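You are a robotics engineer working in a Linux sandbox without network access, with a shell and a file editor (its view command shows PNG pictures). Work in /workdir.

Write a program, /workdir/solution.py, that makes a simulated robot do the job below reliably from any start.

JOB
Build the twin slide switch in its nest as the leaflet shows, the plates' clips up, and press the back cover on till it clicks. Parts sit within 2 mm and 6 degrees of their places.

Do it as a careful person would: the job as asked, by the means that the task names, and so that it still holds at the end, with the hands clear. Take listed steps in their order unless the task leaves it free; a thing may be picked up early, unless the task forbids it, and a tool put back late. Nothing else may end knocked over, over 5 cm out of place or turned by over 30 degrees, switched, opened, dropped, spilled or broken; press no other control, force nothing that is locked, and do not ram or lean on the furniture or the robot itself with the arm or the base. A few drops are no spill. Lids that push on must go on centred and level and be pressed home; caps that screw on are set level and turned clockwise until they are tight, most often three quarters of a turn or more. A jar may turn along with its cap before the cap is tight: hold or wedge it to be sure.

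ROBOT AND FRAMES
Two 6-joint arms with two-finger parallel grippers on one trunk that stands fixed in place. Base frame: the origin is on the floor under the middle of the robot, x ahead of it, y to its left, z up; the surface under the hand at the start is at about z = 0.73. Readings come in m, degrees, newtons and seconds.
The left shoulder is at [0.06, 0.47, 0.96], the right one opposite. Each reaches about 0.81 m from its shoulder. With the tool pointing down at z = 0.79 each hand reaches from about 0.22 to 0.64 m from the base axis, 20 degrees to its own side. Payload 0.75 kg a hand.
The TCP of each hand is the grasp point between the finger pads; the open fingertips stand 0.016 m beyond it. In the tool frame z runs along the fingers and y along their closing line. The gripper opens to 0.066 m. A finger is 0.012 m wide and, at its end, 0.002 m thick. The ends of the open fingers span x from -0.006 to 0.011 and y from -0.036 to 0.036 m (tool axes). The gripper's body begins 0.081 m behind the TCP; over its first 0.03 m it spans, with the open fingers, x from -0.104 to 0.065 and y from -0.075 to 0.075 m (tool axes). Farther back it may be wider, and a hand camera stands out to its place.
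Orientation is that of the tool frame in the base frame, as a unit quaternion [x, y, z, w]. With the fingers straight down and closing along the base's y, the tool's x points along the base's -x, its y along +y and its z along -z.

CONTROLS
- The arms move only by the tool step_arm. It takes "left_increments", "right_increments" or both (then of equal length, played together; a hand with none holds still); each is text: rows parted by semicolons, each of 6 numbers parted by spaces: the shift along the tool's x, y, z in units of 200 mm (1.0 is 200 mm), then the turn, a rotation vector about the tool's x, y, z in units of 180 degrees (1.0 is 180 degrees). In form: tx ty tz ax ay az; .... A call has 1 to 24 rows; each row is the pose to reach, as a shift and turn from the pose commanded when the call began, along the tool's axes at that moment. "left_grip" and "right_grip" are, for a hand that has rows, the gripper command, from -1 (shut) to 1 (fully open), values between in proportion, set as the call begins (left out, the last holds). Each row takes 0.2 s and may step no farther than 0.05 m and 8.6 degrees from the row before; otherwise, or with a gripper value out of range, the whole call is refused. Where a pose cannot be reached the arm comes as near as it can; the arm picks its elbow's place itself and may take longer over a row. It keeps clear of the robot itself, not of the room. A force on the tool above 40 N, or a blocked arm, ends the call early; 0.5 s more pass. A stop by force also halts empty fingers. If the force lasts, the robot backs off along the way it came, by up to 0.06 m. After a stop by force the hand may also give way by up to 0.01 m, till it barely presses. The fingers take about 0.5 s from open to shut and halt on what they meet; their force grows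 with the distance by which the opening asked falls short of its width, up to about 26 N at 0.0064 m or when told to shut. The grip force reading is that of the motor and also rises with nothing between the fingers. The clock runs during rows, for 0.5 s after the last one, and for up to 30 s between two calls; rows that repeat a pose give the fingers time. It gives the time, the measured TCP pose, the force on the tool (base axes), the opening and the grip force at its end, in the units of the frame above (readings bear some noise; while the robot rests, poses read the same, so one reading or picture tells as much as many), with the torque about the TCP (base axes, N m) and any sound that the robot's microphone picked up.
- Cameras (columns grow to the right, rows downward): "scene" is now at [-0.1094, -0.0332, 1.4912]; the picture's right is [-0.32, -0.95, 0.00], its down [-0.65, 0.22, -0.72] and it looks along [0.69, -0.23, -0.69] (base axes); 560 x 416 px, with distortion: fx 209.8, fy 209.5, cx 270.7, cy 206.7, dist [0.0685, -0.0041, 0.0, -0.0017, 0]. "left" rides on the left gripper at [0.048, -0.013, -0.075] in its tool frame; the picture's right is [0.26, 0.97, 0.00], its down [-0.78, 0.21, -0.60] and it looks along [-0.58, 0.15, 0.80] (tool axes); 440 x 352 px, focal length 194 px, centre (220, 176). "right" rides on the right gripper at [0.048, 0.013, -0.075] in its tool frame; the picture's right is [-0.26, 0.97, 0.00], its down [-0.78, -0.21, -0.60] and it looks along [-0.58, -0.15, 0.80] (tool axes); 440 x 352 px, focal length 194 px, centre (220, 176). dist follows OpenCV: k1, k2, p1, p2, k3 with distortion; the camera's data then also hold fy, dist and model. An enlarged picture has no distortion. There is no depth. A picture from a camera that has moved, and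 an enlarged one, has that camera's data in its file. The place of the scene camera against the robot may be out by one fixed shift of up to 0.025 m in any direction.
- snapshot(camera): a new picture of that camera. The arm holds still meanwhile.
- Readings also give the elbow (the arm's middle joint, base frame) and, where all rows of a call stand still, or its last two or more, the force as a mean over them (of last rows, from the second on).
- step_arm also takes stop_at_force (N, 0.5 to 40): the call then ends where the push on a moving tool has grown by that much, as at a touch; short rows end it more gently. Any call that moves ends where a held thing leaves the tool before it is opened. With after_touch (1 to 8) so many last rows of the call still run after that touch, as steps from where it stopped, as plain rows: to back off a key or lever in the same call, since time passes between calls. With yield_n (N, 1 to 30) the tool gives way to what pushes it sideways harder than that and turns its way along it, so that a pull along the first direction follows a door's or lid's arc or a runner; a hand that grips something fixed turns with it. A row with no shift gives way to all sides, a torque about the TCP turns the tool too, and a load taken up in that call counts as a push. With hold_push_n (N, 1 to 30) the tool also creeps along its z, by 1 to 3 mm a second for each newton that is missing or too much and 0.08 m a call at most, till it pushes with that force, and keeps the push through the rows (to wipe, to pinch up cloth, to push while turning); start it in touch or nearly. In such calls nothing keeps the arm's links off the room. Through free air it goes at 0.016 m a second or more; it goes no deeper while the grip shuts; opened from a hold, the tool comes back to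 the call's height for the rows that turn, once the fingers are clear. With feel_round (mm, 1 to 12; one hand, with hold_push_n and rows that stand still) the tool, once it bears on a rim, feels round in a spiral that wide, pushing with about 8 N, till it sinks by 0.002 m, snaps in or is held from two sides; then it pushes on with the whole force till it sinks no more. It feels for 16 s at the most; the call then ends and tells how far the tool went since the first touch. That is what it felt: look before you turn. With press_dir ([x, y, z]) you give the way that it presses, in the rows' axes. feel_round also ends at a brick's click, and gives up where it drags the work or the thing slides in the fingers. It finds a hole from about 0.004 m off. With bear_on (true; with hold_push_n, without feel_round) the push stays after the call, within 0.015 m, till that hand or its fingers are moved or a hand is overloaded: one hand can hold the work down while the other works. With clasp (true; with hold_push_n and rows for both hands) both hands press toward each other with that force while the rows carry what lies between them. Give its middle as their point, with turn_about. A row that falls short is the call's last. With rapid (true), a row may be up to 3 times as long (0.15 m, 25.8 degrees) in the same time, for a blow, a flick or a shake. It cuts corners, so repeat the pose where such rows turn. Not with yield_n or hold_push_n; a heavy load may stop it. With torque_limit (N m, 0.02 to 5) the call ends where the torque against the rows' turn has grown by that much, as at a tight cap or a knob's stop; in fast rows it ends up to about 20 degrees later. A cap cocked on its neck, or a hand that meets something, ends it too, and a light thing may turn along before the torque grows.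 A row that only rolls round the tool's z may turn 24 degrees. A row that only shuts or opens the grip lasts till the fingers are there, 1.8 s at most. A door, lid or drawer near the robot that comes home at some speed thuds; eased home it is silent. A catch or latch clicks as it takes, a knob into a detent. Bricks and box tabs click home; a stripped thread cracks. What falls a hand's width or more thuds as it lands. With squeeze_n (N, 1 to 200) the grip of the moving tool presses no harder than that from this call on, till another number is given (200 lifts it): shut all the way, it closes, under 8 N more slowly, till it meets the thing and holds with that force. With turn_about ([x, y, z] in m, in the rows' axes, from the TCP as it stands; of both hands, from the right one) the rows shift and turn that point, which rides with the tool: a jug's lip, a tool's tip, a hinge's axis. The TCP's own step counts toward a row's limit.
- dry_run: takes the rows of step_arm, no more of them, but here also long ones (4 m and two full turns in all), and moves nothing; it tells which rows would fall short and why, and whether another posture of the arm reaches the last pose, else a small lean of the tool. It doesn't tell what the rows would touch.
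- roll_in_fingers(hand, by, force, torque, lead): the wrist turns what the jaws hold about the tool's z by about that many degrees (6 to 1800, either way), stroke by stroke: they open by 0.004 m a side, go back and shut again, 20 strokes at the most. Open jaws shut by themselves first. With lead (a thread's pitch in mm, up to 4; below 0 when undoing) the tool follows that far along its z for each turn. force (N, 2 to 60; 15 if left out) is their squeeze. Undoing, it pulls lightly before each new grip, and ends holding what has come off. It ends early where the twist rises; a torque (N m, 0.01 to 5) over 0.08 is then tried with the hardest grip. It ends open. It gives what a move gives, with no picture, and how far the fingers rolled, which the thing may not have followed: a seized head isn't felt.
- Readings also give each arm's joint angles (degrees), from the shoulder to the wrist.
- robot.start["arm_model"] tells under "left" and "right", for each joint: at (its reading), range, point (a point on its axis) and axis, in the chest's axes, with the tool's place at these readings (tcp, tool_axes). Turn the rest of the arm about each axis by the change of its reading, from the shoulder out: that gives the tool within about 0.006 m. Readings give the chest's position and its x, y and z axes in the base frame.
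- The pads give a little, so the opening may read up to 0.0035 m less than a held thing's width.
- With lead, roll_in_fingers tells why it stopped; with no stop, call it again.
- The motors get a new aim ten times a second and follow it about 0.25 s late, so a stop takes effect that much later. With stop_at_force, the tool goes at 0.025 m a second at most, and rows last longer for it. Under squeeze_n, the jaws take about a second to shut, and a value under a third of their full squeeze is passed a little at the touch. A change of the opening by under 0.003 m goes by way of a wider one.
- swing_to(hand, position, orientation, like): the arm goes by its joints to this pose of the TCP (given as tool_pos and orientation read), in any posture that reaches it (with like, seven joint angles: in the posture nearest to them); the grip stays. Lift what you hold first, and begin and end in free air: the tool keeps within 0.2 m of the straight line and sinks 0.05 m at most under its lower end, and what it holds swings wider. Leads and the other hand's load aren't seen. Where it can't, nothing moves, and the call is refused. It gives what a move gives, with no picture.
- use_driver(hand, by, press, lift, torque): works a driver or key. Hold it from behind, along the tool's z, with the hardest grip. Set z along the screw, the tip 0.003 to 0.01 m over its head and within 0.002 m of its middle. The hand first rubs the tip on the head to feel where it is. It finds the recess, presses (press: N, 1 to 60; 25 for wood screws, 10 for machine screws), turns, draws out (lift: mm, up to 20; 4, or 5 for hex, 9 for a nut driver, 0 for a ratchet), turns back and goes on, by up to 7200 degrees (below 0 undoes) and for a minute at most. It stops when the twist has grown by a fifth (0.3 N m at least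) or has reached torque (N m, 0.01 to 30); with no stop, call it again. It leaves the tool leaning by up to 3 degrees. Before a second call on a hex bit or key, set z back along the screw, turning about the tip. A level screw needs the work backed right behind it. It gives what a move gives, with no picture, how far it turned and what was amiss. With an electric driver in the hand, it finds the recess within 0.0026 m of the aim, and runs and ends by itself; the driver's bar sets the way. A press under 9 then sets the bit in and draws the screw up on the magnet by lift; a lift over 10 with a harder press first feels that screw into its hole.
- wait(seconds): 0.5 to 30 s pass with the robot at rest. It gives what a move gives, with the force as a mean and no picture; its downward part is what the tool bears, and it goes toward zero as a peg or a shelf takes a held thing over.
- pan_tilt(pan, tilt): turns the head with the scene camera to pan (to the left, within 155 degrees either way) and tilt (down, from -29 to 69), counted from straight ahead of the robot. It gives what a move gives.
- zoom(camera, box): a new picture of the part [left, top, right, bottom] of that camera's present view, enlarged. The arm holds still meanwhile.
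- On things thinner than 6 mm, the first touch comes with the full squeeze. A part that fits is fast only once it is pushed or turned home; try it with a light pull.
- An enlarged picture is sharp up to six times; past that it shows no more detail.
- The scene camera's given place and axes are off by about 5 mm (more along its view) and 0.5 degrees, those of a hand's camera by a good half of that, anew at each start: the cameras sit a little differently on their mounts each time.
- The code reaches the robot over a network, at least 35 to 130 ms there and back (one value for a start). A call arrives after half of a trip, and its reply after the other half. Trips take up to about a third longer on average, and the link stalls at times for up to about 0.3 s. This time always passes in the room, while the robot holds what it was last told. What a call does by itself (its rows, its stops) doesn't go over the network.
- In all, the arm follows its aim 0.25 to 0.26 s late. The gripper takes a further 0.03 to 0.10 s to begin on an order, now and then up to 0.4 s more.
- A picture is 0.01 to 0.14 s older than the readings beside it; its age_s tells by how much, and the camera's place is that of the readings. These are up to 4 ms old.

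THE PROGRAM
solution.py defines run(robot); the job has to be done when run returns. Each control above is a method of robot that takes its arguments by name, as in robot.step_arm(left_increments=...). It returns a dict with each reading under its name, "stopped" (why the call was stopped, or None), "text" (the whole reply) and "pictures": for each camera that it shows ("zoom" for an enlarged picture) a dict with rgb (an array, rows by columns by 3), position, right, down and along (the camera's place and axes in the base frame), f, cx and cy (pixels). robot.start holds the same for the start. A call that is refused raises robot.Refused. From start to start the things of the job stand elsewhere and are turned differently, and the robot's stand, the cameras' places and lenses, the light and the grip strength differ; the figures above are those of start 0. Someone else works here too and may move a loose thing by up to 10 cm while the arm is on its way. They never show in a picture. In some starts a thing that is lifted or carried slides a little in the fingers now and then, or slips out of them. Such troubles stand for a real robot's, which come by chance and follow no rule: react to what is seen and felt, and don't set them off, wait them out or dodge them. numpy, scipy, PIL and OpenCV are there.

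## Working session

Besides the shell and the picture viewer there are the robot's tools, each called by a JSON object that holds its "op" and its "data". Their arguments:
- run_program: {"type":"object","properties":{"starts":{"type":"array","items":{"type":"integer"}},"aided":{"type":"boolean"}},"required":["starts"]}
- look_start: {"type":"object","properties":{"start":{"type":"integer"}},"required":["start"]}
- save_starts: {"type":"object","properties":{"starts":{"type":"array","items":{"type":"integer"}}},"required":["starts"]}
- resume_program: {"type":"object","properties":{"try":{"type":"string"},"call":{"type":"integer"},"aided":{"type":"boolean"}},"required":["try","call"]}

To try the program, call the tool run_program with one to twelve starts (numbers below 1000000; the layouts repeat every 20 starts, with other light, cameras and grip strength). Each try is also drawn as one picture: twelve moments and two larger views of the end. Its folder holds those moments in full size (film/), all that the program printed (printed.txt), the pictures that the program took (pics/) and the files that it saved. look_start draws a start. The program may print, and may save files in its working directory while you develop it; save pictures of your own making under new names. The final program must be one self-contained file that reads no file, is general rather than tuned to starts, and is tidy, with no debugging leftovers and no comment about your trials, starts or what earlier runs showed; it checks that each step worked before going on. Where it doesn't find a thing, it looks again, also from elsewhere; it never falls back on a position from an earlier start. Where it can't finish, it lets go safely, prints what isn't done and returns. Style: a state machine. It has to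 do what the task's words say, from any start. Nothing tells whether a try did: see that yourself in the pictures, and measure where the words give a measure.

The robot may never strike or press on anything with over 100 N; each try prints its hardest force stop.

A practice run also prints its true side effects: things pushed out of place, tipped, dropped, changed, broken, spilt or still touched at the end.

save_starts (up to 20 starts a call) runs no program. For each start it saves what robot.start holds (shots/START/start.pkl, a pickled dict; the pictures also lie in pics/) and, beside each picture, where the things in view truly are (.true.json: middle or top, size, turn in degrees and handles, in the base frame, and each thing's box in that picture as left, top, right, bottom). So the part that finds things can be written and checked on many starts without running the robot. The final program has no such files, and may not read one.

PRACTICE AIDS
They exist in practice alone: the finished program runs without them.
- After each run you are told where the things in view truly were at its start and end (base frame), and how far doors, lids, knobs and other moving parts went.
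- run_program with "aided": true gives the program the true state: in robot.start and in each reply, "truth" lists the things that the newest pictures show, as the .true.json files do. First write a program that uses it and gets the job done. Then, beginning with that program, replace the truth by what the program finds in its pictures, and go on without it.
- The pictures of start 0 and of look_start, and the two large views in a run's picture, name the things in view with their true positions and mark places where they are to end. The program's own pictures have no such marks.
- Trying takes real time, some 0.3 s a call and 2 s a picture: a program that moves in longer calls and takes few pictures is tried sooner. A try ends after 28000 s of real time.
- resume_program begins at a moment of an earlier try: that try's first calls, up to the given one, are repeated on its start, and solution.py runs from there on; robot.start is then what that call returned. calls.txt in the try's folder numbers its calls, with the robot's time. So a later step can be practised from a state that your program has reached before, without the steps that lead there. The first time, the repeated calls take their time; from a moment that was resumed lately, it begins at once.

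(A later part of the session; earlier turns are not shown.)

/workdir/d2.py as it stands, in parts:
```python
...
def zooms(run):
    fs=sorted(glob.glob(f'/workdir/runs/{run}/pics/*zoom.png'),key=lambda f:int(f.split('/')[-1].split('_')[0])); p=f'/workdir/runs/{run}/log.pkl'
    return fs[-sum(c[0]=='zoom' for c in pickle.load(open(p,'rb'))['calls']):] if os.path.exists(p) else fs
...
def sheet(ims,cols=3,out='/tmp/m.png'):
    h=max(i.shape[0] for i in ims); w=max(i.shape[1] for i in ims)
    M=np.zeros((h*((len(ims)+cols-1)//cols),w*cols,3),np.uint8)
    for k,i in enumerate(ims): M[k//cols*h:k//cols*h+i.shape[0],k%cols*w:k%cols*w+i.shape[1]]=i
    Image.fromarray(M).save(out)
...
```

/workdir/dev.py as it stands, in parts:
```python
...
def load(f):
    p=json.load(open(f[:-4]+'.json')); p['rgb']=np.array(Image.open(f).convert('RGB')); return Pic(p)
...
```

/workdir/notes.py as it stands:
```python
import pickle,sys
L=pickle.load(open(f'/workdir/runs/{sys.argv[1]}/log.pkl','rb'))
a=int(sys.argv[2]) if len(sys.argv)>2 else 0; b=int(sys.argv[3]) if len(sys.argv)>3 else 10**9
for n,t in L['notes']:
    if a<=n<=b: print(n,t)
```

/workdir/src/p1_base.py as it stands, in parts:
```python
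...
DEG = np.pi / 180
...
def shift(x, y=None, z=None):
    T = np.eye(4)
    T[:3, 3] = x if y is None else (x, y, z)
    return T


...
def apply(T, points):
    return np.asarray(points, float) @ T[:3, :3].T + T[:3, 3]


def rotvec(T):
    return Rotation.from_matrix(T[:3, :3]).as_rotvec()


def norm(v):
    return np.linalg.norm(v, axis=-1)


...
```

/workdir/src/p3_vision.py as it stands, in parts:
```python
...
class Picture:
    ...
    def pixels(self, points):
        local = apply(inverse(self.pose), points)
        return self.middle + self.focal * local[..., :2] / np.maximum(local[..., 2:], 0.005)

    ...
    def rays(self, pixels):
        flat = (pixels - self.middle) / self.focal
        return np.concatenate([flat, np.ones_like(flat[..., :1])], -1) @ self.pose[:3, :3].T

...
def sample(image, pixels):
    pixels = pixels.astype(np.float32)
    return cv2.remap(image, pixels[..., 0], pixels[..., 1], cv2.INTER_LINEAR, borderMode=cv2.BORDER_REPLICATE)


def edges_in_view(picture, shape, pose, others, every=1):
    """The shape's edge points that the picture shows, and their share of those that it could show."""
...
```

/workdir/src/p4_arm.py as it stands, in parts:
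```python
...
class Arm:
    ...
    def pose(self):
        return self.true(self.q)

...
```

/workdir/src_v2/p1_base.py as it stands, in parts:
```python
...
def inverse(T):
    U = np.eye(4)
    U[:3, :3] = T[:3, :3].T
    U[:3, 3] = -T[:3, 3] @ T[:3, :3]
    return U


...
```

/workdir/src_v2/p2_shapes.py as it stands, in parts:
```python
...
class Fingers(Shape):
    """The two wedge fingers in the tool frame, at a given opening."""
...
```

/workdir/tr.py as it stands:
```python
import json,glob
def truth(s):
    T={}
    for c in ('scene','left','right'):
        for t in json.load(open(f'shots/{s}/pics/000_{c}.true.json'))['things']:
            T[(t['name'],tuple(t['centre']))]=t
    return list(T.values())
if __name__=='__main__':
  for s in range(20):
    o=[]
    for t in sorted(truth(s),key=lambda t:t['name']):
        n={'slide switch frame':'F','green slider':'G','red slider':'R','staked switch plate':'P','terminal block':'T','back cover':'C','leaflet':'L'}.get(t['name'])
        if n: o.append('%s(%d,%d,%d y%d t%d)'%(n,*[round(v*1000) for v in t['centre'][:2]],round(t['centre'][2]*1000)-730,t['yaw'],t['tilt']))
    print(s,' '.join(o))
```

{"op": "run_program", "data": {"starts": [0,1,3,6,14,15,2,4], "aided": true}}

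```text
start 0: the program ran to its end; ended at 773 s after 458 calls; force stops 0; side effects: none; picture: runs/027_start0/film.png
truly, at the start (base frame, m): slide switch frame middle [0.368, 0.173, 0.74], turned 2.0 degrees; green slider middle [0.574, 0.241, 0.738], turned -120.0 degrees; red slider middle [0.54, 0.102, 0.742], turned 35.0 degrees; staked switch plate middle [0.484, -0.096, 0.742], turned -77.0 degrees; terminal block middle [0.473, 0.142, 0.739], turned -177.0 degrees; staked switch plate middle [0.519, -0.105, 0.746], turned -90.0 degrees; terminal block middle [0.592, -0.293, 0.739], turned 67.0 degrees; back cover middle [0.3, -0.075, 0.742], turned -18.0 degrees; nest insert middle [0.465, -0.395, 0.737], turned -94.0 degrees; leaflet middle [0.73, -0.033, 0.863], turned -95.0 degrees; guide pillar middle [0.65, -0.34, 0.78], turned -90.0 degrees
truly, at the end (base frame, m): slide switch frame middle [0.49, 0.02, 0.756], turned 90.0 degrees; green slider middle [0.472, 0.021, 0.748], turned -90.0 degrees; red slider middle [0.508, 0.019, 0.748], turned -90.0 degrees; staked switch plate middle [0.471, 0.021, 0.76], turned -90.0 degrees; terminal block middle [0.508, 0.019, 0.772], turned 90.0 degrees; terminal block middle [0.472, 0.02, 0.772], turned 90.0 degrees; back cover middle [0.49, 0.02, 0.763], turned 90.0 degrees; die spring middle [0.46, -0.695, 0.752], turned -90.0 degrees; nest insert middle [0.465, -0.395, 0.737], turned -94.0 degrees; die spring middle [0.46, -0.76, 0.752], turned -90.0 degrees
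The switch is built and its cover has clicked home.

start 1: the program ran to its end; ended at 780 s after 456 calls; force stops 0; side effects: none; picture: runs/027_start1/film.png
truly, at the start (base frame, m): slide switch frame middle [0.346, 0.13, 0.74], turned 150.0 degrees; green slider middle [0.552, 0.124, 0.742], turned 116.0 degrees; red slider middle [0.563, 0.062, 0.742], turned 144.0 degrees; staked switch plate middle [0.471, -0.005, 0.746], turned -90.0 degrees; terminal block middle [0.407, -0.139, 0.739], turned 132.0 degrees; staked switch plate middle [0.509, -0.01, 0.743], turned -91.0 degrees; terminal block middle [0.401, 0.051, 0.739], turned -10.0 degrees; back cover middle [0.527, -0.148, 0.742], turned -122.0 degrees; leaflet middle [0.711, 0.147, 0.863], turned -96.0 degrees; nest insert middle [0.465, -0.295, 0.737], turned -94.0 degrees; guide pillar middle [0.65, -0.24, 0.78], turned -90.0 degrees; guide pillar middle [0.65, -0.28, 0.78], turned -90.0 degrees
truly, at the end (base frame, m): slide switch frame middle [0.491, 0.119, 0.756], turned 90.0 degrees; green slider middle [0.472, 0.116, 0.748], turned 90.0 degrees; staked switch plate middle [0.509, 0.119, 0.76], turned -90.0 degrees; terminal block middle [0.473, 0.12, 0.772], turned -90.0 degrees; staked switch plate middle [0.473, 0.117, 0.76], turned -90.0 degrees; terminal block middle [0.508, 0.119, 0.772], turned -90.0 degrees; back cover middle [0.491, 0.119, 0.763], turned -90.0 degrees; die spring middle [0.46, -0.595, 0.752], turned -90.0 degrees; die spring middle [0.46, -0.66, 0.752], turned -90.0 degrees
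The switch is built and its cover has clicked home.

start 3: the program ran to its end; ended at 697 s after 431 calls; force stops 0; side effects: none; picture: runs/027_start3/film.png
truly, at the start (base frame, m): slide switch frame middle [0.59, 0.296, 0.74], turned -119.0 degrees; green slider middle [0.505, 0.08, 0.742], turned -33.0 degrees; red slider middle [0.588, 0.145, 0.742], turned 111.0 degrees; staked switch plate middle [0.47, -0.148, 0.746], turned -83.0 degrees; terminal block middle [0.504, -0.312, 0.739], turned -156.0 degrees; staked switch plate middle [0.519, -0.162, 0.746], turned -88.0 degrees; terminal block middle [0.402, -0.091, 0.739], turned -66.0 degrees; back cover middle [0.304, -0.165, 0.742], turned 137.0 degrees; nest insert middle [0.465, -0.445, 0.737], turned -94.0 degrees; guide pillar middle [0.65, -0.39, 0.78], turned -90.0 degrees; guide pillar middle [0.65, -0.43, 0.78], turned -90.0 degrees
truly, at the end (base frame, m): slide switch frame middle [0.49, -0.03, 0.756], turned -90.0 degrees; red slider middle [0.509, -0.029, 0.748], turned 90.0 degrees; staked switch plate middle [0.473, -0.03, 0.76], turned -90.0 degrees; terminal block middle [0.473, -0.03, 0.772], turned 90.0 degrees; staked switch plate middle [0.508, -0.028, 0.76], turned -90.0 degrees; terminal block middle [0.508, -0.029, 0.772], turned -90.0 degrees; back cover middle [0.49, -0.03, 0.763], turned 90.0 degrees; nest insert middle [0.465, -0.445, 0.737], turned -94.0 degrees; die spring middle [0.46, -0.745, 0.752], turned -90.0 degrees; die spring middle [0.46, -0.81, 0.752], turned -90.0 degrees
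The switch is built and its cover has clicked home.

start 6: the program ran to its end; ended at 852 s after 513 calls; force stops 0; side effects: none; picture: runs/027_start6/film.png
truly, at the start (base frame, m): slide switch frame middle [0.379, -0.151, 0.74], turned 7.0 degrees; green slider middle [0.486, 0.077, 0.745], turned -30.0 degrees; red slider middle [0.554, 0.188, 0.742], turned 102.0 degrees; staked switch plate middle [0.481, -0.049, 0.743], turned -83.0 degrees; terminal block middle [0.365, -0.244, 0.739], turned -30.0 degrees; staked switch plate middle [0.518, -0.046, 0.746], turned -92.0 degrees; terminal block middle [0.363, 0.069, 0.739], turned 139.0 degrees; back cover middle [0.502, -0.206, 0.742], turned -103.0 degrees; nest insert middle [0.465, -0.345, 0.737], turned -94.0 degrees; guide pillar middle [0.65, -0.29, 0.78], turned -90.0 degrees
truly, at the end (base frame, m): slide switch frame middle [0.491, 0.069, 0.756], turned 90.0 degrees; green slider middle [0.472, 0.068, 0.748], turned -90.0 degrees; red slider middle [0.508, 0.07, 0.748], turned 90.0 degrees; terminal block middle [0.473, 0.069, 0.772], turned -90.0 degrees; terminal block middle [0.509, 0.069, 0.772], turned -90.0 degrees; back cover middle [0.491, 0.069, 0.763], turned -90.0 degrees; die spring middle [0.46, -0.645, 0.752], turned -90.0 degrees; die spring middle [0.46, -0.71, 0.752], turned -90.0 degrees; nest insert middle [0.465, -0.345, 0.737], turned -94.0 degrees
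The switch is built and its cover has clicked home.

start 14: the program ran to its end; ended at 616 s after 372 calls; force stops 0; side effects: none; picture: runs/027_start14/film.png
truly, at the start (base frame, m): slide switch frame middle [0.571, 0.126, 0.74], turned 164.0 degrees; green slider middle [0.548, 0.382, 0.742], turned 85.0 degrees; red slider middle [0.354, 0.179, 0.742], turned 119.0 degrees; staked switch plate middle [0.471, -0.105, 0.746], turned -90.0 degrees; terminal block middle [0.585, -0.23, 0.739], turned 151.0 degrees; staked switch plate middle [0.519, -0.105, 0.746], turned -90.0 degrees; terminal block middle [0.402, 0.054, 0.739], turned -35.0 degrees; back cover middle [0.351, -0.231, 0.742], turned -23.0 degrees; nest insert middle [0.465, -0.395, 0.737], turned -94.0 degrees
truly, at the end (base frame, m): slide switch frame middle [0.491, 0.02, 0.756], turned -90.0 degrees; red slider middle [0.509, 0.019, 0.748], turned -90.0 degrees; staked switch plate middle [0.473, 0.02, 0.76], turned -90.0 degrees; terminal block middle [0.472, 0.02, 0.772], turned -90.0 degrees; staked switch plate middle [0.508, 0.019, 0.76], turned -90.0 degrees; terminal block middle [0.508, 0.02, 0.772], turned -90.0 degrees; back cover middle [0.491, 0.02, 0.763], turned -90.0 degrees; die spring middle [0.46, -0.695, 0.752], turned -90.0 degrees; nest insert middle [0.465, -0.395, 0.737], turned -94.0 degrees; die spring middle [0.46, -0.76, 0.752], turned -90.0 degrees
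The switch is built and its cover has clicked home.

start 15: the program ran to its end; ended at 732 s after 451 calls; force stops 0; side effects: none; picture: runs/027_start15/film.png
truly, at the start (base frame, m): slide switch frame middle [0.283, 0.128, 0.74], turned 15.0 degrees; green slider middle [0.554, 0.331, 0.742], turned 149.0 degrees; red slider middle [0.545, 0.15, 0.742], turned -141.0 degrees; staked switch plate middle [0.484, -0.117, 0.738], turned -94.0 degrees; terminal block middle [0.326, -0.151, 0.739], turned -123.0 degrees; staked switch plate middle [0.519, -0.105, 0.746], turned -90.0 degrees; terminal block middle [0.509, -0.219, 0.739], turned 167.0 degrees; back cover middle [0.317, -0.033, 0.742], turned 109.0 degrees; nest insert middle [0.465, -0.395, 0.737], turned -94.0 degrees
truly, at the end (base frame, m): slide switch frame middle [0.49, 0.019, 0.756], turned -90.0 degrees; green slider middle [0.472, 0.02, 0.748], turned 90.0 degrees; red slider middle [0.508, 0.02, 0.748], turned -90.0 degrees; staked switch plate middle [0.472, 0.02, 0.76], turned -90.0 degrees; terminal block middle [0.473, 0.02, 0.772], turned 90.0 degrees; staked switch plate middle [0.508, 0.02, 0.76], turned -90.0 degrees; terminal block middle [0.509, 0.02, 0.772], turned -90.0 degrees; back cover middle [0.49, 0.019, 0.763], turned 90.0 degrees; die spring middle [0.46, -0.695, 0.752], turned -90.0 degrees; nest insert middle [0.465, -0.395, 0.737], turned -94.0 degrees; die spring middle [0.46, -0.76, 0.752], turned -90.0 degrees
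The switch is built and its cover has clicked home.

start 2: the program ran to its end; ended at 751 s after 439 calls; force stops 0; side effects: none; picture: runs/027_start2/film.png
truly, at the start (base frame, m): slide switch frame middle [0.31, -0.069, 0.74], turned 56.0 degrees; green slider middle [0.596, 0.107, 0.742], turned -168.0 degrees; red slider middle [0.436, 0.152, 0.742], turned -10.0 degrees; staked switch plate middle [0.483, -0.118, 0.742], turned -101.0 degrees; terminal block middle [0.414, 0.083, 0.739], turned 94.0 degrees; staked switch plate middle [0.518, -0.118, 0.746], turned -92.0 degrees; terminal block middle [0.594, -0.1, 0.739], turned -172.0 degrees; back cover middle [0.546, -0.371, 0.742], turned 16.0 degrees; nest insert middle [0.465, -0.395, 0.737], turned -94.0 degrees
truly, at the end (base frame, m): slide switch frame middle [0.49, 0.02, 0.756], turned 90.0 degrees; green slider middle [0.472, 0.019, 0.749], turned 90.0 degrees; red slider middle [0.507, 0.02, 0.749], turned -90.0 degrees; staked switch plate middle [0.483, -0.118, 0.742], turned -101.0 degrees; terminal block middle [0.414, 0.083, 0.739], turned 94.0 degrees; staked switch plate middle [0.507, 0.021, 0.76], turned -90.0 degrees; terminal block middle [0.594, -0.1, 0.739], turned -172.0 degrees; back cover middle [0.546, -0.371, 0.742], turned 16.0 degrees; die spring middle [0.46, -0.695, 0.752], turned -90.0 degrees; nest insert middle [0.465, -0.395, 0.737], turned -94.0 degrees; die spring middle [0.46, -0.76, 0.752], turned -90.0 degrees
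no hand can get at the switch plate
no hand can get at the switch plate
no hand can get at the switch plate
no hand can get at the switch plate
no hand can get at the switch plate
no hand can get at the switch plate
no hand can get at the switch plate
no hand can get at the switch plate
no hand can get at the switch plate
no hand can get at the switch plate
no hand can get at the switch plate
no hand can get at the switch plate
Not done: seating the switch plate, seating the terminal block, seating the terminal block, seating the back cover, pressing the cover home

start 4: the program ran to its end; ended at 593 s after 376 calls; force stops 0; side effects: none; picture: runs/027_start4/film.png
truly, at the start (base frame, m): slide switch frame middle [0.384, -0.095, 0.74], turned 30.0 degrees; green slider middle [0.415, 0.011, 0.742], turned -104.0 degrees; red slider middle [0.554, -0.111, 0.742], turned 22.0 degrees; staked switch plate middle [0.471, -0.205, 0.746], turned -90.0 degrees; terminal block middle [0.618, -0.194, 0.739], turned -88.0 degrees; staked switch plate middle [0.519, -0.205, 0.746], turned -90.0 degrees; terminal block middle [0.379, -0.21, 0.739], turned -109.0 degrees; back cover middle [0.484, -0.356, 0.742], turned -154.0 degrees; nest insert middle [0.465, -0.495, 0.737], turned -94.0 degrees; guide pillar middle [0.65, -0.44, 0.78], turned -90.0 degrees; guide pillar middle [0.65, -0.48, 0.78], turned -90.0 degrees; staking punch middle [0.65, -0.52, 0.758], turned -90.0 degrees; staking punch middle [0.65, -0.56, 0.758], turned -90.0 degrees; leaflet middle [0.747, -0.124, 0.863], turned -89.0 degrees
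truly, at the end (base frame, m): slide switch frame middle [0.491, -0.08, 0.756], turned -90.0 degrees; green slider middle [0.473, -0.079, 0.748], turned -90.0 degrees; staked switch plate middle [0.509, -0.079, 0.76], turned -90.0 degrees; terminal block middle [0.473, -0.079, 0.772], turned -90.0 degrees; staked switch plate middle [0.473, -0.079, 0.76], turned -90.0 degrees; terminal block middle [0.509, -0.079, 0.772], turned 90.0 degrees; back cover middle [0.491, -0.08, 0.763], turned -90.0 degrees; nest insert middle [0.465, -0.495, 0.737], turned -94.0 degrees; die spring middle [0.46, -0.795, 0.752], turned -90.0 degrees
The switch is built and its cover has clicked home.
```

```bash
cd /workdir; for s in 0 1 3 6 14 15 2 4; do python3 brief.py 027_start$s | sed -E 's/ [0-9]+app\(/(/; s/ [0-9]+gri//; s/ -?0\.[0-9] -?0\.[0-9] -?0\.[0-9] -?0\.[0-9]\}/}/' | cut -c1-260 | head -22 | grep -v ":su$" | tr '\n' '|' | sed 's/[0-9]*:ch//g'; echo; done
```

```text
027_start0 |(frame 1.2 L 20)(q0.79) 55a F0.6 72{q0.67 -0.6 -0.5}|(red 3.2 L 25)(q0.87) 87a F-4.3 106{q0.87 1.2 -0.2 2.8 -0.6 1.4 0.0}|(green 22.8 L 5)(q0.72) 122set b0.9|(green 13.7 L 45)(q0.81) 148set b0.9|(green 0.8 L 15)(q0.85) 172a F-3.8 191{q0.81 -1.6 0.2}|(plate 8.6 R 29)(q0.84) 197app(q0.83) 213set b0.8|(plate 2.7 L 25)(q0.82) 240a F0.7 c2.0 c1.3 c1.2 c0.8 c0.2 262{q0.90 0.5 -0.2}|(plate 7.8 R 1)(q0.80) 279set 281<1 -0 -3 0 -7 -0> b5.0|(plate 0.8 L 15)(q0.86) 305a F1.6 ~1.6 F1.2 c4.1 c3.9 c1.9 c-1.5 c-1.3 c-1.1 336{q0.90 -0.7 0.3}|(terminal 1.9 L 25)(q0.83) 352a F0.4 368{q0.82 0.1 0.5}|(terminal 1.4 R 25)(q0.80) 385a F0.5 403{q0.70 0.6 0.5}|(cover 3.9 L 20)(q0.79) 420a 436!HEARD snap! F-1.0 441{q0.53 0.2 -0.9} 441pre P4:-0.3 P8:-0.5 P12:-0.4 456che 456fin|
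027_start1 |(frame 0.0 L 0)(q0.79) 53a F0.3 70{q0.69 0.0 -0.5}|(red 17.3 L 26)(q0.85) 85set b-0.7|(red 1.3 L 15)(q0.83) 108a F-3.5 127{q0.78 0.1 -0.5}|(green 0.8 L 20)(q0.85) 141a F-4.7 160{q0.79 0.1 0.1}|(plate 5.8 R 20)(q0.84) 166app(q0.87) 183a F0.9 c0.7 c0.7 c0.7 c0.7 c0.6 c0.5 208{q0.82 0.4 0.7}|(plate 5.9 R 29)(q0.91) 225set b0.7|(plate 0.0 L 0)(q0.90) 252a F2.8 ~-0.3 F-0.3 c-0.5 c-0.3 274{q0.69 1.1 -0.3}|(terminal 0.1 L 5)(q0.92) 290a F0.5 307{q0.77 -0.6 -0.4}|(terminal 4.0 R 0)(q0.88) 325set b0.1|(terminal 0.0 L 0)(q0.90) 354a F2.5 ~-0.3 F-0.3 374{q0.72 -1.1 0.0}|(cover 5.1 R 5)(q0.83) 391set b0.9|(cover 0.9 L 5)(q0.75) 418a F-0.6 439{q0.90 -0.3 0.3} 439pre 448!HEARD snap! P4:-0.1 P8:-0.2 P12:-0.3 454che 454fin|
027_start3 |(frame 4.9 L 0)(q0.78) 52set 54<0 0 6 -0 -1 -0> b1.6|(frame 0.9 R 20)(q0.13)|(frame 0.9 R 20)(q0.76) 92a F2.5 ~1.3 F0.9 115{q0.53 0.7 -0.2}|(red 4.0 L 40)(q0.75) 132a F0.0 152{q0.68 -0.8 0.2}|(green 2.2 L 30)(q0.79) 170a F-3.4 190{q0.68 -1.5 0.4}|(plate 3.8 R 20)(q0.85) 207set b-0.0|(plate 2.6 R 20)(q0.87) 232a F2.9 ~0.9 F0.8 c-1.7 c-1.7 c-1.5 c-0.9 c-0.7 c-0.5 263{q0.75 -0.5 0.7}|(plate 7.5 R 4)(q0.92) 266app(q0.92) 280a F1.6 ~1.6 F1.6 ~~1.4 F1.4 c-3.0 c-2.9 c0.4 312{q0.70 0.5 -0.7}|(terminal 1.4 R 25)(q0.84) 327a F1.2 345{q0.56 0.5 -0.3}|(terminal 0.5 R 15)(q0.85) 361a F0.7 377{q0.64 0.1 0.5}|(cover 2.8 R 15)(q0.83) 392a 394<1 -0 1 -0 -6 0> F14.7 ~5.0 F-0.7 414{q0.71 -0.0 0.3} 414pre 424!HEARD snap! P4:-0.3 P8:-0.4 P12:-0.3 429che 429fin|
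027_start6 |(green 4.2 L 5)(q0.82) 53set b-0.5|(frame 4.5 R 0)(q0.77) 78set b0.9|(frame 0.5 L 15)(q0.81) 106a F0.3 122{q0.59 -0.3 -0.0}|(red 0.5 L 15)(q0.92) 137a F-4.5 156{q0.85 -0.4 -0.1}|(green 0.1 L 5)(q0.86) 170a F-5.6 189{q0.81 0.9 0.1}|(plate 7.2 R 10)(q0.93) 208set b3.5|(plate 1.3 L 10)(q0.89) 235a F-1.1 c1.2 c0.6 c-0.1 256{q0.78 0.1 -0.2}|(plate 6.8 R 25)(q0.92) 273set b2.7|(plate 0.5 L 5)(q0.85) 300a F3.2 ~-0.2 F-0.2 c-3.7 c-3.5 c0.8 c1.1 c1.0 c0.8 327{q0.81 -0.7 -0.4}|(terminal 0.5 L 15)(q0.89) 341a F0.6 358{q0.65 0.3 0.9}|(terminal 4.1 R 0)(q0.83) 376set b2.2|(terminal 0.1 L 5)(q0.87) 403a F0.5 419{q0.69 0.8 0.6}|(cover 5.6 R 5)(q0.90) 436set b2.5|(cover 1.4 L 10)(q0.87) 463a F19.5 475a F-0.6 496{q0.91 -0.1 -0.3} 496pre 505!HEARD snap! P4:-0.1 P8:-0.1 P12:-0.3 511che 511fin|
027_start14 |(frame 7.9 L 26)(q0.81) 54a F0.2 72{q0.63 -0.4 -0.1}|(red 1.8 L 25)(q0.93) 87a F-5.3 106{q0.77 -0.2 0.4}|(green 0.8 L 15)(q0.84) 120a F-4.1 139{q0.82 0.4 -0.2}|(plate 6.7 R 30)(q0.89) 156set b3.2|(plate 2.4 L 25)(q0.89) 183a F0.5 c-0.2 201{q0.88 0.9 0.6}|(plate 7.1 R 29)(q0.91) 207app(q0.88) 222a F1.1 c-3.6 c-3.6 c-3.4 c-0.1 245{q0.68 -0.0 -0.1}|(terminal 1.8 L 25)(q0.88) 263a F0.6 281{q0.81 -0.2 0.3}|(terminal 1.4 R 25)(q0.90) 299a F0.7 315{q0.58 -0.1 -0.6}|(cover 7.9 R 25)(q0.93) 331a F-1.2 352{q0.85 1.2 -0.2} 352pre 363!HEARD snap! P4:-0.3 P8:-0.3 P12:-0.2 370che 370fin|
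027_start15 |(frame 7.7 L 26)(q0.78) 52a F0.5 69{q0.63 -0.3 0.2}|(red 2.1 L 25)(q0.06)|(red 24.0 L 0)(q0.85) 98set b0.4|(red 14.9 L 45)(q0.78) 124set b1.9|(red 2.1 L 25)(q0.87) 149a F-4.8 168{q0.79 -0.2 0.3}|(green 0.9 L 20)(q0.84) 182a F-5.0 201{q0.74 0.7 0.2}|(plate 6.1 R 30)(q0.87) 220set b0.8|(plate 2.8 L 25)(q0.86) 247a F-0.0 c0.7 c0.8 c0.9 c0.8 c-0.2 269{q0.86 -0.4 -0.2}|(plate 13.4 R 30)(q0.87) 275app(q0.87) 289set b-0.7|(plate 2.3 R 25)(q0.88) 312a F0.5 c0.0 330{q0.85 -0.3 -0.4}|(terminal 3.1 R 35)(q0.89) 347a F0.7 363{q0.64 0.7 -0.4}|(terminal 1.6 R 25)(q0.85) 379a F0.6 396{q0.56 -0.1 0.6}|(cover 4.8 L 15)(q0.91) 413a F-0.5 434{q0.88 -1.0 0.3} 434pre 443!HEARD snap! P4:-0.1 P8:-0.0 P12:-0.1 449che 449fin|
027_start2 |(frame 3.0 L 15)(q0.19)|(frame 1.3 L 25)(q0.82) 66a F0.7 83{q0.58 -0.4 -0.3}|(red 1.4 L 25)(q0.87) 98a F-3.9 117{q0.87 -0.0 0.3}|(green 2.2 L 30)(q0.85) 133a F-3.2 152{q0.79 1.1 0.4}|(plate 8.5 R 15)(q0.55) 158app(q0.75) 162app(q0.83) 176<0 -1 -4 -0 -2 -1> 179set b0.5|(plate 1.9 L 20)(q0.87) 206a F-0.7 c0.7 c0.8 c0.8 c-0.9 c-0.9 c-0.9 231{q0.92 -0.3 -0.2}|(plate 12.9 R 9)(q0.27)|(plate inf L 50) 246!no hand can get at the switch plate! 246rec|(plate 5.9 R 15)(q0.32)|(plate 5.9 R 15)(q0.32)|(plate inf L 50) 281!no hand can get at the switch plate! 281rec|(plate inf L 50) 290!no hand can get at the switch plate! 290rec|(plate inf L 50) 299!no hand can get at the switch plate! 299rec|
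027_start4 |(frame 0.1 R 5)(q0.82) 50a F0.4 66{q0.62 -0.5 0.3}|(red 10.4 R 15)(q0.90) 81a F-2.5 102{q0.86 2.2 -0.0 1.1 -0.3 -1.7 -0.8}|(green 0.2 R 10)(q0.84) 116a F-5.3 135{q0.80 -0.2 -0.1}|(plate 1.7 R 10)(q0.87) 149a F1.6 ~0.4 F0.4 c-2.5 c-2.4 c-0.9 c-0.7 c-0.5 c-0.1 176{q0.87 0.6 -0.2}|(plate 5.2 R 0)(q0.93) 181app(q0.89) 195a F0.6 c-0.7 c-0.9 c-0.8 c-0.8 c-0.7 c-0.7 220{q0.81 -0.1 0.0}|(terminal 0.4 R 10)(q0.88) 235a F0.4 251{q0.74 -0.3 0.5}|(terminal 5.7 R 15)(q0.86) 269set b-0.5|(terminal 0.1 R 5)(q0.93) 291a F0.3 308{q0.71 -0.2 0.4}|(cover 1.2 R 5)(q0.77) 315app(q0.06)|(cover 1.2 R 5)(q0.73) 339a F-0.3 359{q0.76 0.2 0.5} 359pre 368!HEARD snap! P4:-0.0 P8:-0.1 P12:-0.2 374che 374fin|
```

```bash
cd /workdir && cat > tl.py <<'E'
# python3 tl.py RUN a b : compact truth trace of the parts in the nest (y or x relative to nest), only on change
import pickle,numpy as np,sys
L=pickle.load(open(f'/workdir/runs/{sys.argv[1]}/log.pkl','rb')); a,b=int(sys.argv[2]),int(sys.argv[3]); keys=sys.argv[4].split(',')
st={n:t.split()[0] for n,t in L['notes'] if t.split()[0].isupper() and ' t=' in t}
old=None
for n,c in enumerate(L['calls'][a:b+1],a):
    r=c[2]; t=[x for x in r.get('truth',[]) if any(k in x['name'] for k in keys) and abs(x['centre'][0]-.49)<.04 and x['centre'][2]>.744]
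    s=' '.join('%s(%d %d %d %d/%d)'%(x['name'].split()[-2 if 'slider' in x['name'] else -1][:3],*np.round(np.array(x['centre'])*1e3),x['yaw'],x['tilt']) for x in t)
    if s!=old or n in st: print(n,c[0][:5],s if s!=old else '',st.get(n,''))
    old=s
E
python3 tl.py 027_start1 254 456 green,plate | head -60
```

```text
254 zoom gre(473 120 749 90/0) pla(509 120 760 -90/0) pla(472 115 794 -90/3) 
255 step_ gre(473 120 749 90/0) pla(509 120 760 -90/0) pla(473 117 795 -90/3) 
256 swing gre(473 120 749 90/0) pla(509 120 760 -90/0) pla(474 117 798 -89/4) 
257 swing gre(473 120 749 90/0) pla(509 120 760 -90/0) pla(473 118 775 -89/3) 
258 wait gre(473 120 749 90/0) pla(509 120 760 -90/0) pla(473 117 775 -89/3) 
259 wait gre(473 120 749 90/0) pla(509 120 760 -90/0) pla(474 117 775 -89/3) 
260 zoom  INSERT
261 swing gre(473 120 749 90/0) pla(509 120 760 -90/0) pla(474 117 794 -90/2) 
262 swing gre(473 120 749 90/0) pla(509 120 760 -90/0) pla(472 117 770 -90/3) 
263 swing gre(472 120 749 90/0) pla(509 119 760 -90/0) pla(472 117 767 -90/3) 
264 swing gre(472 120 749 90/1) pla(508 120 760 -90/0) pla(472 116 764 -90/3) 
265 swing gre(473 119 751 90/7) pla(509 119 761 -90/0) pla(473 115 764 -90/4) 
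266 swing gre(473 119 751 90/8) pla(509 119 761 -90/0) pla(473 114 764 -90/4) 
267 step_ gre(472 119 748 90/0) pla(508 120 760 -90/0) pla(472 117 762 -90/5) 
268 step_ gre(471 121 749 90/1) pla(508 120 760 -90/0) pla(471 118 762 -90/4) CENTRE
269 step_ gre(471 120 748 90/0) pla(508 120 760 -90/0) pla(471 118 762 -90/5) RELEASE
270 swing gre(471 120 749 90/0) pla(508 120 760 -90/0) pla(471 118 762 -90/4) 
271 step_ gre(471 120 749 90/0) pla(508 120 760 -90/0) pla(471 118 762 -90/5) 
272 step_  INSPECT
274 zoom  APPROACH
278 zoom  GRIP
285 step_  LIFT
288 zoom  CARRY
290 step_  ALIGN
298 zoom  INSERT
302 swing gre(471 120 748 90/0) pla(508 120 760 -90/0) pla(471 118 762 -90/5) RELEASE
304 step_ gre(471 120 749 90/0) pla(508 120 760 -90/0) pla(471 118 762 -90/5) 
305 step_  INSPECT
307 zoom  APPROACH
313 zoom  GRIP
320 step_  LIFT
323 zoom  CARRY
325 step_  SET_DOWN
336 step_  APPROACH
342 zoom  GRIP
349 step_  LIFT
352 zoom  CARRY
354 step_  ALIGN
362 zoom  INSERT
365 swing gre(471 120 749 90/1) pla(508 120 760 -90/0) pla(472 117 763 -90/0) 
367 swing gre(472 119 749 90/1) pla(509 119 760 -90/0) pla(473 117 763 -90/1) 
368 step_ gre(471 117 749 90/1) pla(508 120 760 -90/0) pla(471 117 760 -91/2) 
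369 step_ gre(471 117 749 90/1) pla(508 120 760 -90/0) pla(472 117 760 -90/2) RELEASE
370 swing gre(471 117 749 90/1) pla(508 120 760 -90/0) pla(472 117 761 -90/2) 
371 step_ gre(471 117 748 90/0) pla(508 120 760 -90/0) pla(472 117 760 -90/0) 
372 step_  INSPECT
374 zoom  APPROACH
380 zoom  GRIP
387 step_  LIFT
390 zoom  CARRY
391 step_  SET_DOWN
401 step_  APPROACH
407 zoom  GRIP
414 step_  LIFT
417 zoom  CARRY
418 step_  ALIGN
426 zoom  INSERT
428 swing gre(471 117 748 90/0) pla(508 120 760 -90/0) pla(471 117 760 -90/0) 
429 swing gre(471 117 748 90/0) pla(508 120 760 -90/0) pla(472 117 760 -90/0) 
434 swing gre(471 117 749 90/0) pla(508 119 760 -90/0) pla(472 117 760 -90/0) RELEASE
```

```bash
cd /workdir && export OMP_NUM_THREADS=1; python3 notes.py 027_start1 241 274 | grep -E "near|in hand|low look|SEATED|lower_to" | cut -c1-150; python3 tt.py 027_start1 246 254 plate | cut -c1-200; W=560 C=2 python3 big.py 027_start1 251 254 260 274
```

```text
244     near 0.92 far 0.93 apart 0.05 [ 0.21  0.09 -0.51 -1.28 -0.53 -0.06]
244   low look q 0.92 [ 1.02  0.28 -0.39  0.    0.05 -0.14]
246   lower_to miss [ 0.09 -0.29  2.53  0.05 -0.19 -0.05] q [-61.  53.  67.   2.  61. -65.] travel [ 0.25  2.92 -1.4  -0.75 -0.73  0.61]
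251     near 0.86 far 0.87 apart 0.03 [ 0.1  -0.01 -0.24  0.09  0.45 -0.03]
251   in hand q 0.86 moved [-0.18  0.18 -0.11  0.08  0.24  0.08] gap 15.4
254     near 0.80 far 0.77 apart 0.86 [ 1.48  0.03 -1.08  0.05 -3.05 -0.18]
254   in hand q 0.80 moved [-0.    0.01 -0.01  0.    0.01  0.01] gap 15.4
258   lower_to miss [ 0.33 -0.44  0.57  0.15 -0.15  0.35] q [ -41.   53.   58.    3.   75. -137.] travel [ 0.25  3.42 -2.4  -0.71  0.73  0.6 ]
260     near 0.78 far 0.84 apart 0.87 [ 1.49 -0.06 -1.14  0.04 -3.46 -0.23]
260   in hand q 0.78 moved [-0.02 -0.01 -0.01  0.   -0.03 -0.02] gap 15.4
262   lower_to miss [-1.17 -0.59  0.31  0.07 -0.34  0.09] q [ -41.   53.   59.    3.   73. -137.] travel [-0.25  3.44 -2.4   0.7   0.71 -0.6 ]
274     near 0.69 far 0.85 apart 0.23 [-0.06 -0.32  1.64 -3.67 -1.74 -0.13]
274   SEATED switch plate q 0.69 [ 1.05 -0.35 -0.03  0.   -0.01 -0.19]
246 swing_to [0.3282, 0.0079, 0.7468] [-10.5, 15.8, 7.6] 0.0284 421.9 [([0.509, 0.12, 0.76], -90.0, 0), ([0.321, 0.004, 0.732], 177.0, 0)]
247 swing_to [0.3282, 0.0078, 0.7478] [-6.2, 9.9, -1.8] 0.0285 422.7 [([0.509, 0.12, 0.76], -90.0, 0), ([0.321, 0.004, 0.732], 177.0, 0)]
248 step_arm [0.3285, 0.0073, 0.7479] [5.0, -8.6, -0.2] 0.0154 423.7 [([0.509, 0.12, 0.76], -90.0, 0), ([0.321, 0.003, 0.732], 177.0, 0)]
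249 step_arm [0.329, 0.0063, 0.8048] [1.2, -1.4, -0.9] 0.0154 426.6 [([0.509, 0.12, 0.76], -90.0, 0), ([0.322, 0.003, 0.79], 177.0, 0)]
250 wait [0.3289, 0.0063, 0.8049] [2.0, -3.1, -0.3] 0.0154 427.8 [([0.509, 0.12, 0.76], -90.0, 0), ([0.321, 0.003, 0.79], 177.0, 0)]
251 zoom     [([0.509, 0.12, 0.76], -90.0, 0), ([0.321, 0.003, 0.79], 177.0, 0)]
252 step_arm [0.4736, 0.1222, 0.8104] [-1.6, 2.5, -1.6] 0.0154 432.7 [([0.509, 0.12, 0.76], -90.0, 0), ([0.472, 0.115, 0.794], -90.0, 3)]
253 wait [0.4737, 0.1221, 0.8106] [-1.5, 1.6, -2.3] 0.0154 434.0 [([0.509, 0.12, 0.76], -90.0, 0), ([0.472, 0.115, 0.794], -90.0, 3)]
254 zoom     [([0.509, 0.12, 0.76], -90.0, 0), ([0.472, 0.115, 0.794], -90.0, 3)]
```

View /tmp/m.png

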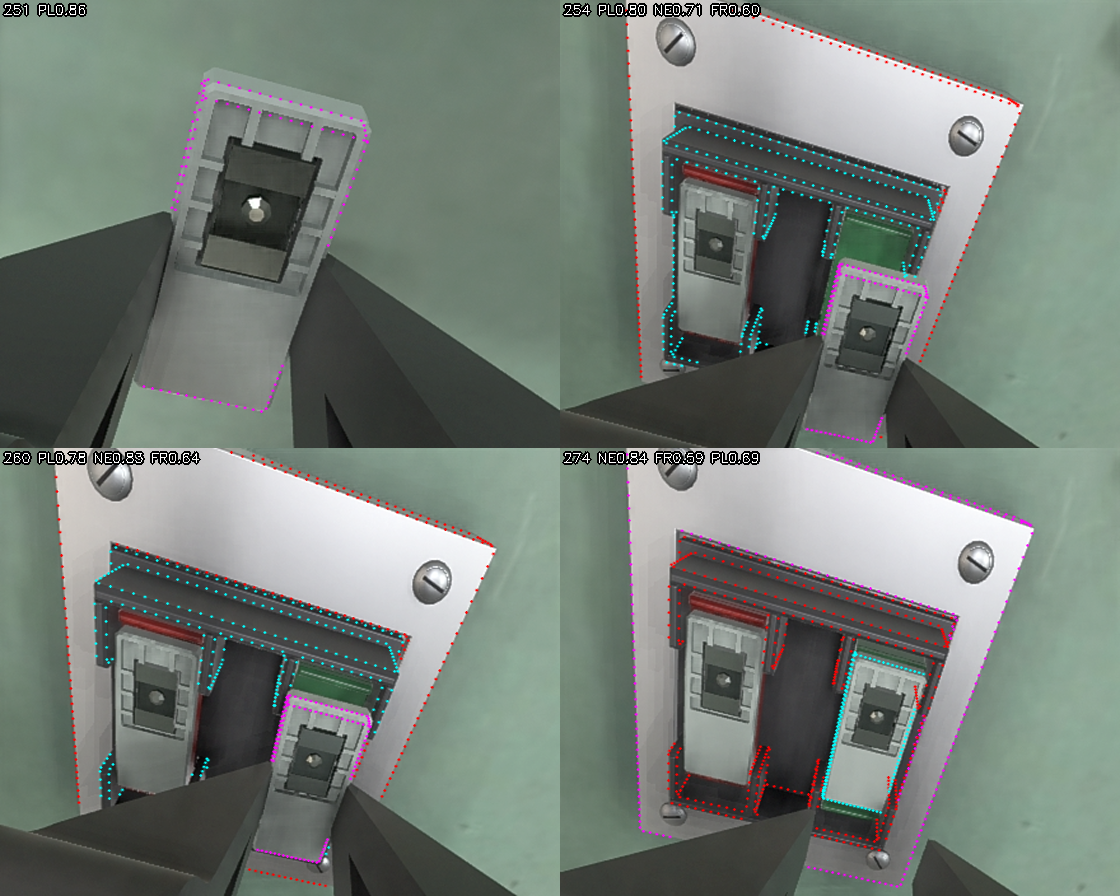

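```bash
cd /workdir && export OMP_NUM_THREADS=1; cat > a_.py <<'E'
from d2 import *
run='027_start1'; L=pickle.load(open(f'runs/{run}/log.pkl','rb'))
Zs=dict(zip([n for n,c in enumerate(L['calls']) if c[0]=='zoom'],zooms(run)))
P=[load(Zs[t]) for t in (251,254,260)]
f=[r for r in L['fits'] if r['tag']==251][-1]
ims=[]
g=np.dstack(np.mgrid[:352,:440][::-1]).astype(float)
for p in P:
    print(p.focal,p.middle,(inverse(P[0].pose)@p.pose)[:3,3])
cams=[[r for r in L['fits'] if r['tag']==t][0]['cam'] for t in (251,254,260)]
for p,t in zip(P,(251,254,260)):
    r=L['calls'][t-1][2]; T=shift(r['left_tool_pos']); T[:3,:3]=Rotation.from_quat(r['left_orientation']).as_matrix()
    p.pose=inverse(T)@p.pose; p.pose[:3,3]=0; print(rotvec(inverse(P[0].pose)@p.pose)/DEG)
    im=sample(p.rgb,p.pixels(P[0].rays(g)))[30:345,90:320].astype(np.uint8); im=cv2.resize(im,None,fx=2,fy=2,interpolation=cv2.INTER_CUBIC)
    im[::50,:]=im[::50,:]//2+np.array([120,0,0],np.uint8); ims.append(im)
sheet(ims,3)
E
python3 a_.py
```

```text
718.0 [188.1 327.1] [0. 0. 0.]
386.2 [234.4 349.5] [0.01 0.18 0.14]
361.7 [240.  327.3] [0.01 0.17 0.16]
[-0. -0.  0.]
[-0.19  0.04 -0.07]
[-0.17  0.02  0.  ]
```

View /tmp/m.png

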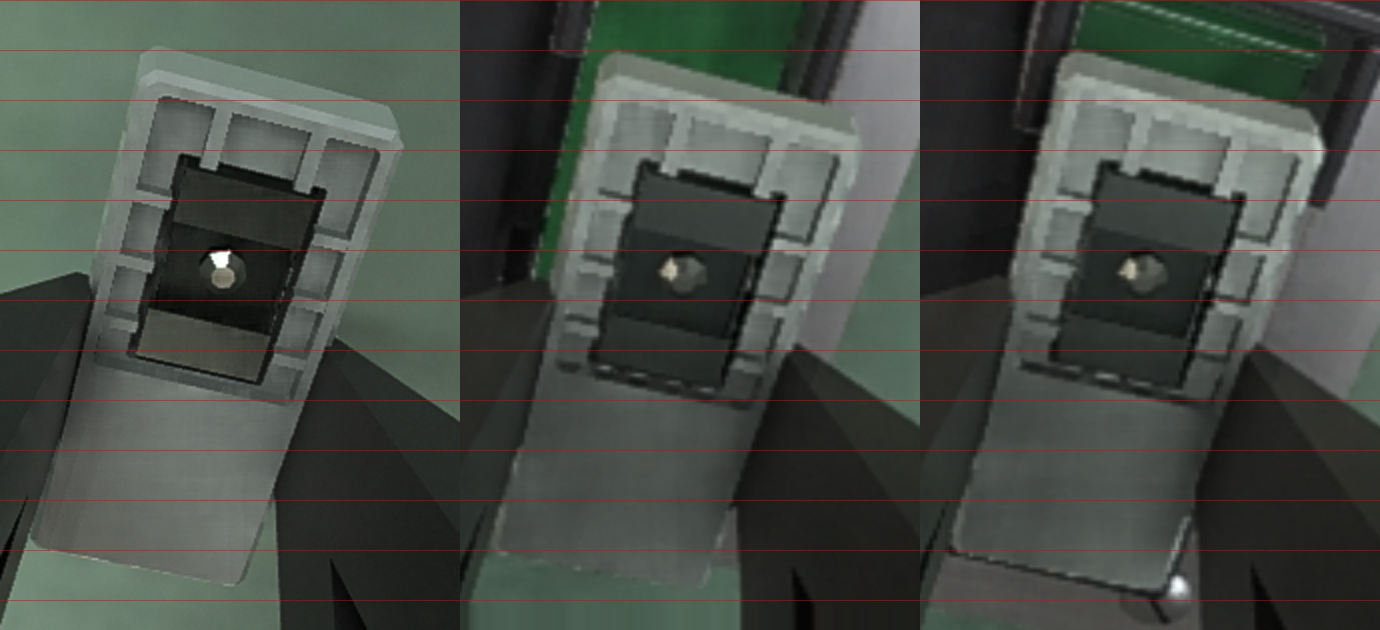

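```bash
cd /workdir && python3 notes.py 027_start1 0 300 | grep -A1 -E "learn left" | grep -v "^--" | sed -E 's/ +/ /g' | paste - - | cut -c1-190 | sed -n '1,6p;12,30p'; python3 notes.py 027_start1 236 262 | grep -E "located|FELT|frame q|fixture" | sed -E 's/ +/ /g' | cut -c1-150
```

```text
24 learn left [12.4 -0.84 0.35 0.9 -1.08 -4.81] chi 2 sd [6. 6. 0.78 0.76 0.66 3. ]	24 bias [-0.13 -0.04 -0.11 1.33 -0.12 1.29] [ 7.28 -3.6 0. ]
27 learn left [ 2.11 7.04 1.48 0.18 -0.63 -3.66] chi 4 sd [6. 6. 0.84 1.38 0.73 3.01]	27 bias [-0.22 -0.01 -0.32 1.62 -0.22 1.89] [ 6.71 -0.08 0.22]
55 learn left [ 0.45 -2.56 -1.36 -0.02 0.37 0.53] chi 2 sd [0.71 0.8 0.76 2.24 0.54 0.44]	55 bias [-0.16 0.12 -0.4 1.39 -0.18 1.53] [ 7.51 -2.43 0.24]
61 learn left [-0.21 -0.64 -0.64 0.09 0.09 -0.03] chi 1 sd [0.7 0.77 0.67 1.26 0.45 0.43]	61 bias [-0.17 0.17 -0.43 1.41 -0.13 1.53] [ 7.5 -2.92 0.21]
70 learn left [ 0.1 0.64 -0.05 0.2 0.07 0.03] chi 0 sd [0.71 0.71 0.66 0.77 0.47 0.43]	70 bias [-0.15 0.17 -0.43 1.5 -0.05 1.5 ] [ 7.57 -3.24 0.2 ]
110 learn left [ 0.9 0.96 -0.33 0.09 -0.16 -0.01] chi 1 sd [0.78 0.73 0.77 1.87 2.14 0.76]	110 bias [ 0.05 0.18 -0.39 1.43 -0.23 1.74] [ 6.39 -3.78 0.24]
172 learn left [-3.59 -0.29 -1.31 -0.01 0.08 0.14] chi 5 sd [0.78 0.72 0.81 1.6 1.22 0.47]	172 bias [-0.51 0.4 -0.72 1.45 -0.21 1.28] [ 7.4 -0.22 0.45]
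185 learn left [ 1.01 1.74 -0.23 0.04 -0.11 0.07] chi 4 sd [0.74 0.72 0.89 1.34 1.78 0.62]	185 bias [-0.47 0.45 -0.76 1.45 -0.26 1.29] [7.4 0.55 0.43]
191 learn left [-0.13 -0.21 -0.22 0.03 -0.1 0. ] chi 0 sd [0.73 0.73 0.94 1.28 1.49 0.58]	191 bias [-0.48 0.46 -0.76 1.46 -0.26 1.28] [7.34 0.48 0.4 ]
208 learn left [ 0.56 0.57 0.38 0.09 -0.12 0.07] chi 1 sd [0.75 0.71 0.82 1.31 1.71 0.58]	208 bias [-0.45 0.46 -0.8 1.5 -0.25 1.27] [7.26 0.48 0.44]
254 learn left [-0.63 -3.61 0.62 0.05 -0.01 -0.01] chi 11 sd [0.74 0.72 0.89 0.97 3.96 0.49]	254 bias [-0.49 0.39 -0.72 1.42 -0.56 1.41] [ 6.38 -0.16 0.61]
260 learn left [-0.02 0.74 0.22 0.21 0.03 0.14] chi 1 sd [0.74 0.71 0.71 0.58 1.87 0.49]	260 bias [-0.46 0.4 -0.74 1.44 -0.51 1.4 ] [ 6.29 -0.16 0.64]
274 learn left [-0.34 0.19 0.6 0.12 0.04 0.14] chi 1 sd [0.71 0.71 0.71 0.52 1.24 0.46]	274 bias [-0.43 0.4 -0.79 1.45 -0.45 1.4 ] [ 5.99 -0.32 0.68]
292 learn left [ 0.07 1.81 -0.24 0.03 -0.05 0.06] chi 3 sd [0.72 0.73 1.3 1.48 1.97 0.46]	292 bias [-0.28 0.45 -0.84 1.47 -0.41 1.52] [ 5.16 -0.72 0.7 ]
298 learn left [ 0.39 -0.32 -0.07 0.1 -0.11 0.02] chi 0 sd [0.72 0.71 0.78 0.83 1.25 0.46]	298 bias [-0.29 0.45 -0.85 1.48 -0.42 1.5 ] [ 5.28 -0.72 0.65]
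241 located q 0.90 (flat 0.72 slanted 0.90) [334.1 5.2 730.2] yaw -179 tilt 3 spread [1.08 0.55 0.56]
254 fixture nest q 0.51 seen 0.34 far 0.52 [ 0.02 0.01 -0.1 ] spread [1.12 1.09 1.07 0.38 0.4 0.45]
254 frame q 0.60 [ 0.52 0.54 15.77 -0.05 -0.06 0.06]
260 fixture nest q 0.62 seen 0.39 far 0.63 [ 0.04 -0.05 -0.07] spread [1. 1.02 0.99 0.37 0.38 0.45]
260 frame q 0.64 [ 0.51 0.47 15.77 -0.05 -0.06 0.06]
```

```bash
cd /workdir && export OMP_NUM_THREADS=1; cat > crop.py <<'E'
# crops of fits of a shape: python3 crop.py SHAPE W RUN:tag ...   (env RAW, C)
from d2 import *
def sh(n): return Fingers(n[1]) if isinstance(n,tuple) else globals()[n]
name,W=sys.argv[1],int(sys.argv[2]); ims=[]
for a in sys.argv[3:]:
    run,tag=a.split(':'); tag=int(tag); L=pickle.load(open(f'runs/{run}/log.pkl','rb'))
    Zs=dict(zip([n for n,c in enumerate(L['calls']) if c[0]=='zoom'],zooms(run)))
    r=[r for r in L['fits'] if r['tag']==tag and r['shape']==name][-1]
    pic=load(Zs[tag]); pic.pose=r['cam']; S=sh(name)
    px=pic.pixels(apply(r['pose'],S.corners.reshape(-1,3))); c=(px.min(0)+px.max(0))/2; h=np.ptp(px,axis=0).max()*float(os.environ.get('M',.6)); s=W/(2*h)
    M=np.array([[s,0,W/2-s*c[0]],[0,s,W/2-s*c[1]]])
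    im=cv2.warpAffine((255*(pic.rgb/255.)**(1/1.3)).astype(np.uint8),M,(W,W),flags=cv2.INTER_CUBIC)
    if not os.environ.get('RAW'):
        P,E,w,_=edges_in_view(pic,S,r['pose'],[(sh(n),T) for n,T in r['others']])
        for p in pic.pixels(apply(r['pose'],P)): cv2.circle(im,tuple(((M@np.r_[p,1])*16).astype(int)),12,(255,0,255),-1,cv2.LINE_AA,4)
    txt='%s %.2f'%(a[4:],r['q']); cv2.putText(im,txt,(3,14),0,.45,(0,0,0),3); cv2.putText(im,txt,(3,14),0,.45,(255,255,255),1); ims.append(im)
sheet(ims,min(len(ims),int(os.environ.get('C',1400//W))))
E
cat > a_.py <<'E'
from d2 import *
out=[]
for run in sorted(glob.glob('runs/027_*')):
    L=pickle.load(open(run+'/log.pkl','rb')); 
    low=[n for n,t in L['notes'] if 'low look' in t]
    for r in L['fits']:
        if r['shape']=='PLATE' and r['kind']=='measure' and r['tag'] in low:
            e=apply(inverse(r['pose']),r['cam'][:3,3]); out.append((run[5:]+':%d'%r['tag'],np.round(e/norm(e),2),round(r['q'],2)))
for o in sorted(out,key=lambda o:o[1][2])[:14]: print(*o)
E
python3 a_.py
```

```text
027_start1:217 [0.12 0.56 0.82] 0.95
027_start3:272 [ 0.48 -0.1   0.87] 0.91
027_start6:226 [-0.47 -0.11  0.87] 0.83
027_start1:244 [0.46 0.1  0.88] 0.92
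027_start6:292 [-0.42 -0.09  0.9 ] 0.91
027_start0:271 [0.13 0.39 0.91] 0.6
027_start15:281 [-0.1  -0.37  0.92] 0.91
027_start4:187 [ 0.37 -0.09  0.92] 0.91
027_start2:169 [-0.34  0.04  0.94] 0.92
027_start6:198 [ 0.1  -0.31  0.95] 0.9
027_start0:204 [-0.23  0.17  0.96] 0.92
027_start4:141 [-0.22  0.1   0.97] 0.87
027_start0:297 [0.16 0.1  0.98] 0.92
027_start0:232 [0.02 0.1  0.99] 0.73
```

```bash
cd /workdir && export OMP_NUM_THREADS=1; python3 crop.py PLATE 460 027_start1:217 027_start3:272 027_start6:226 027_start1:244 027_start0:271 027_start0:232
```

```text
(no output)
```

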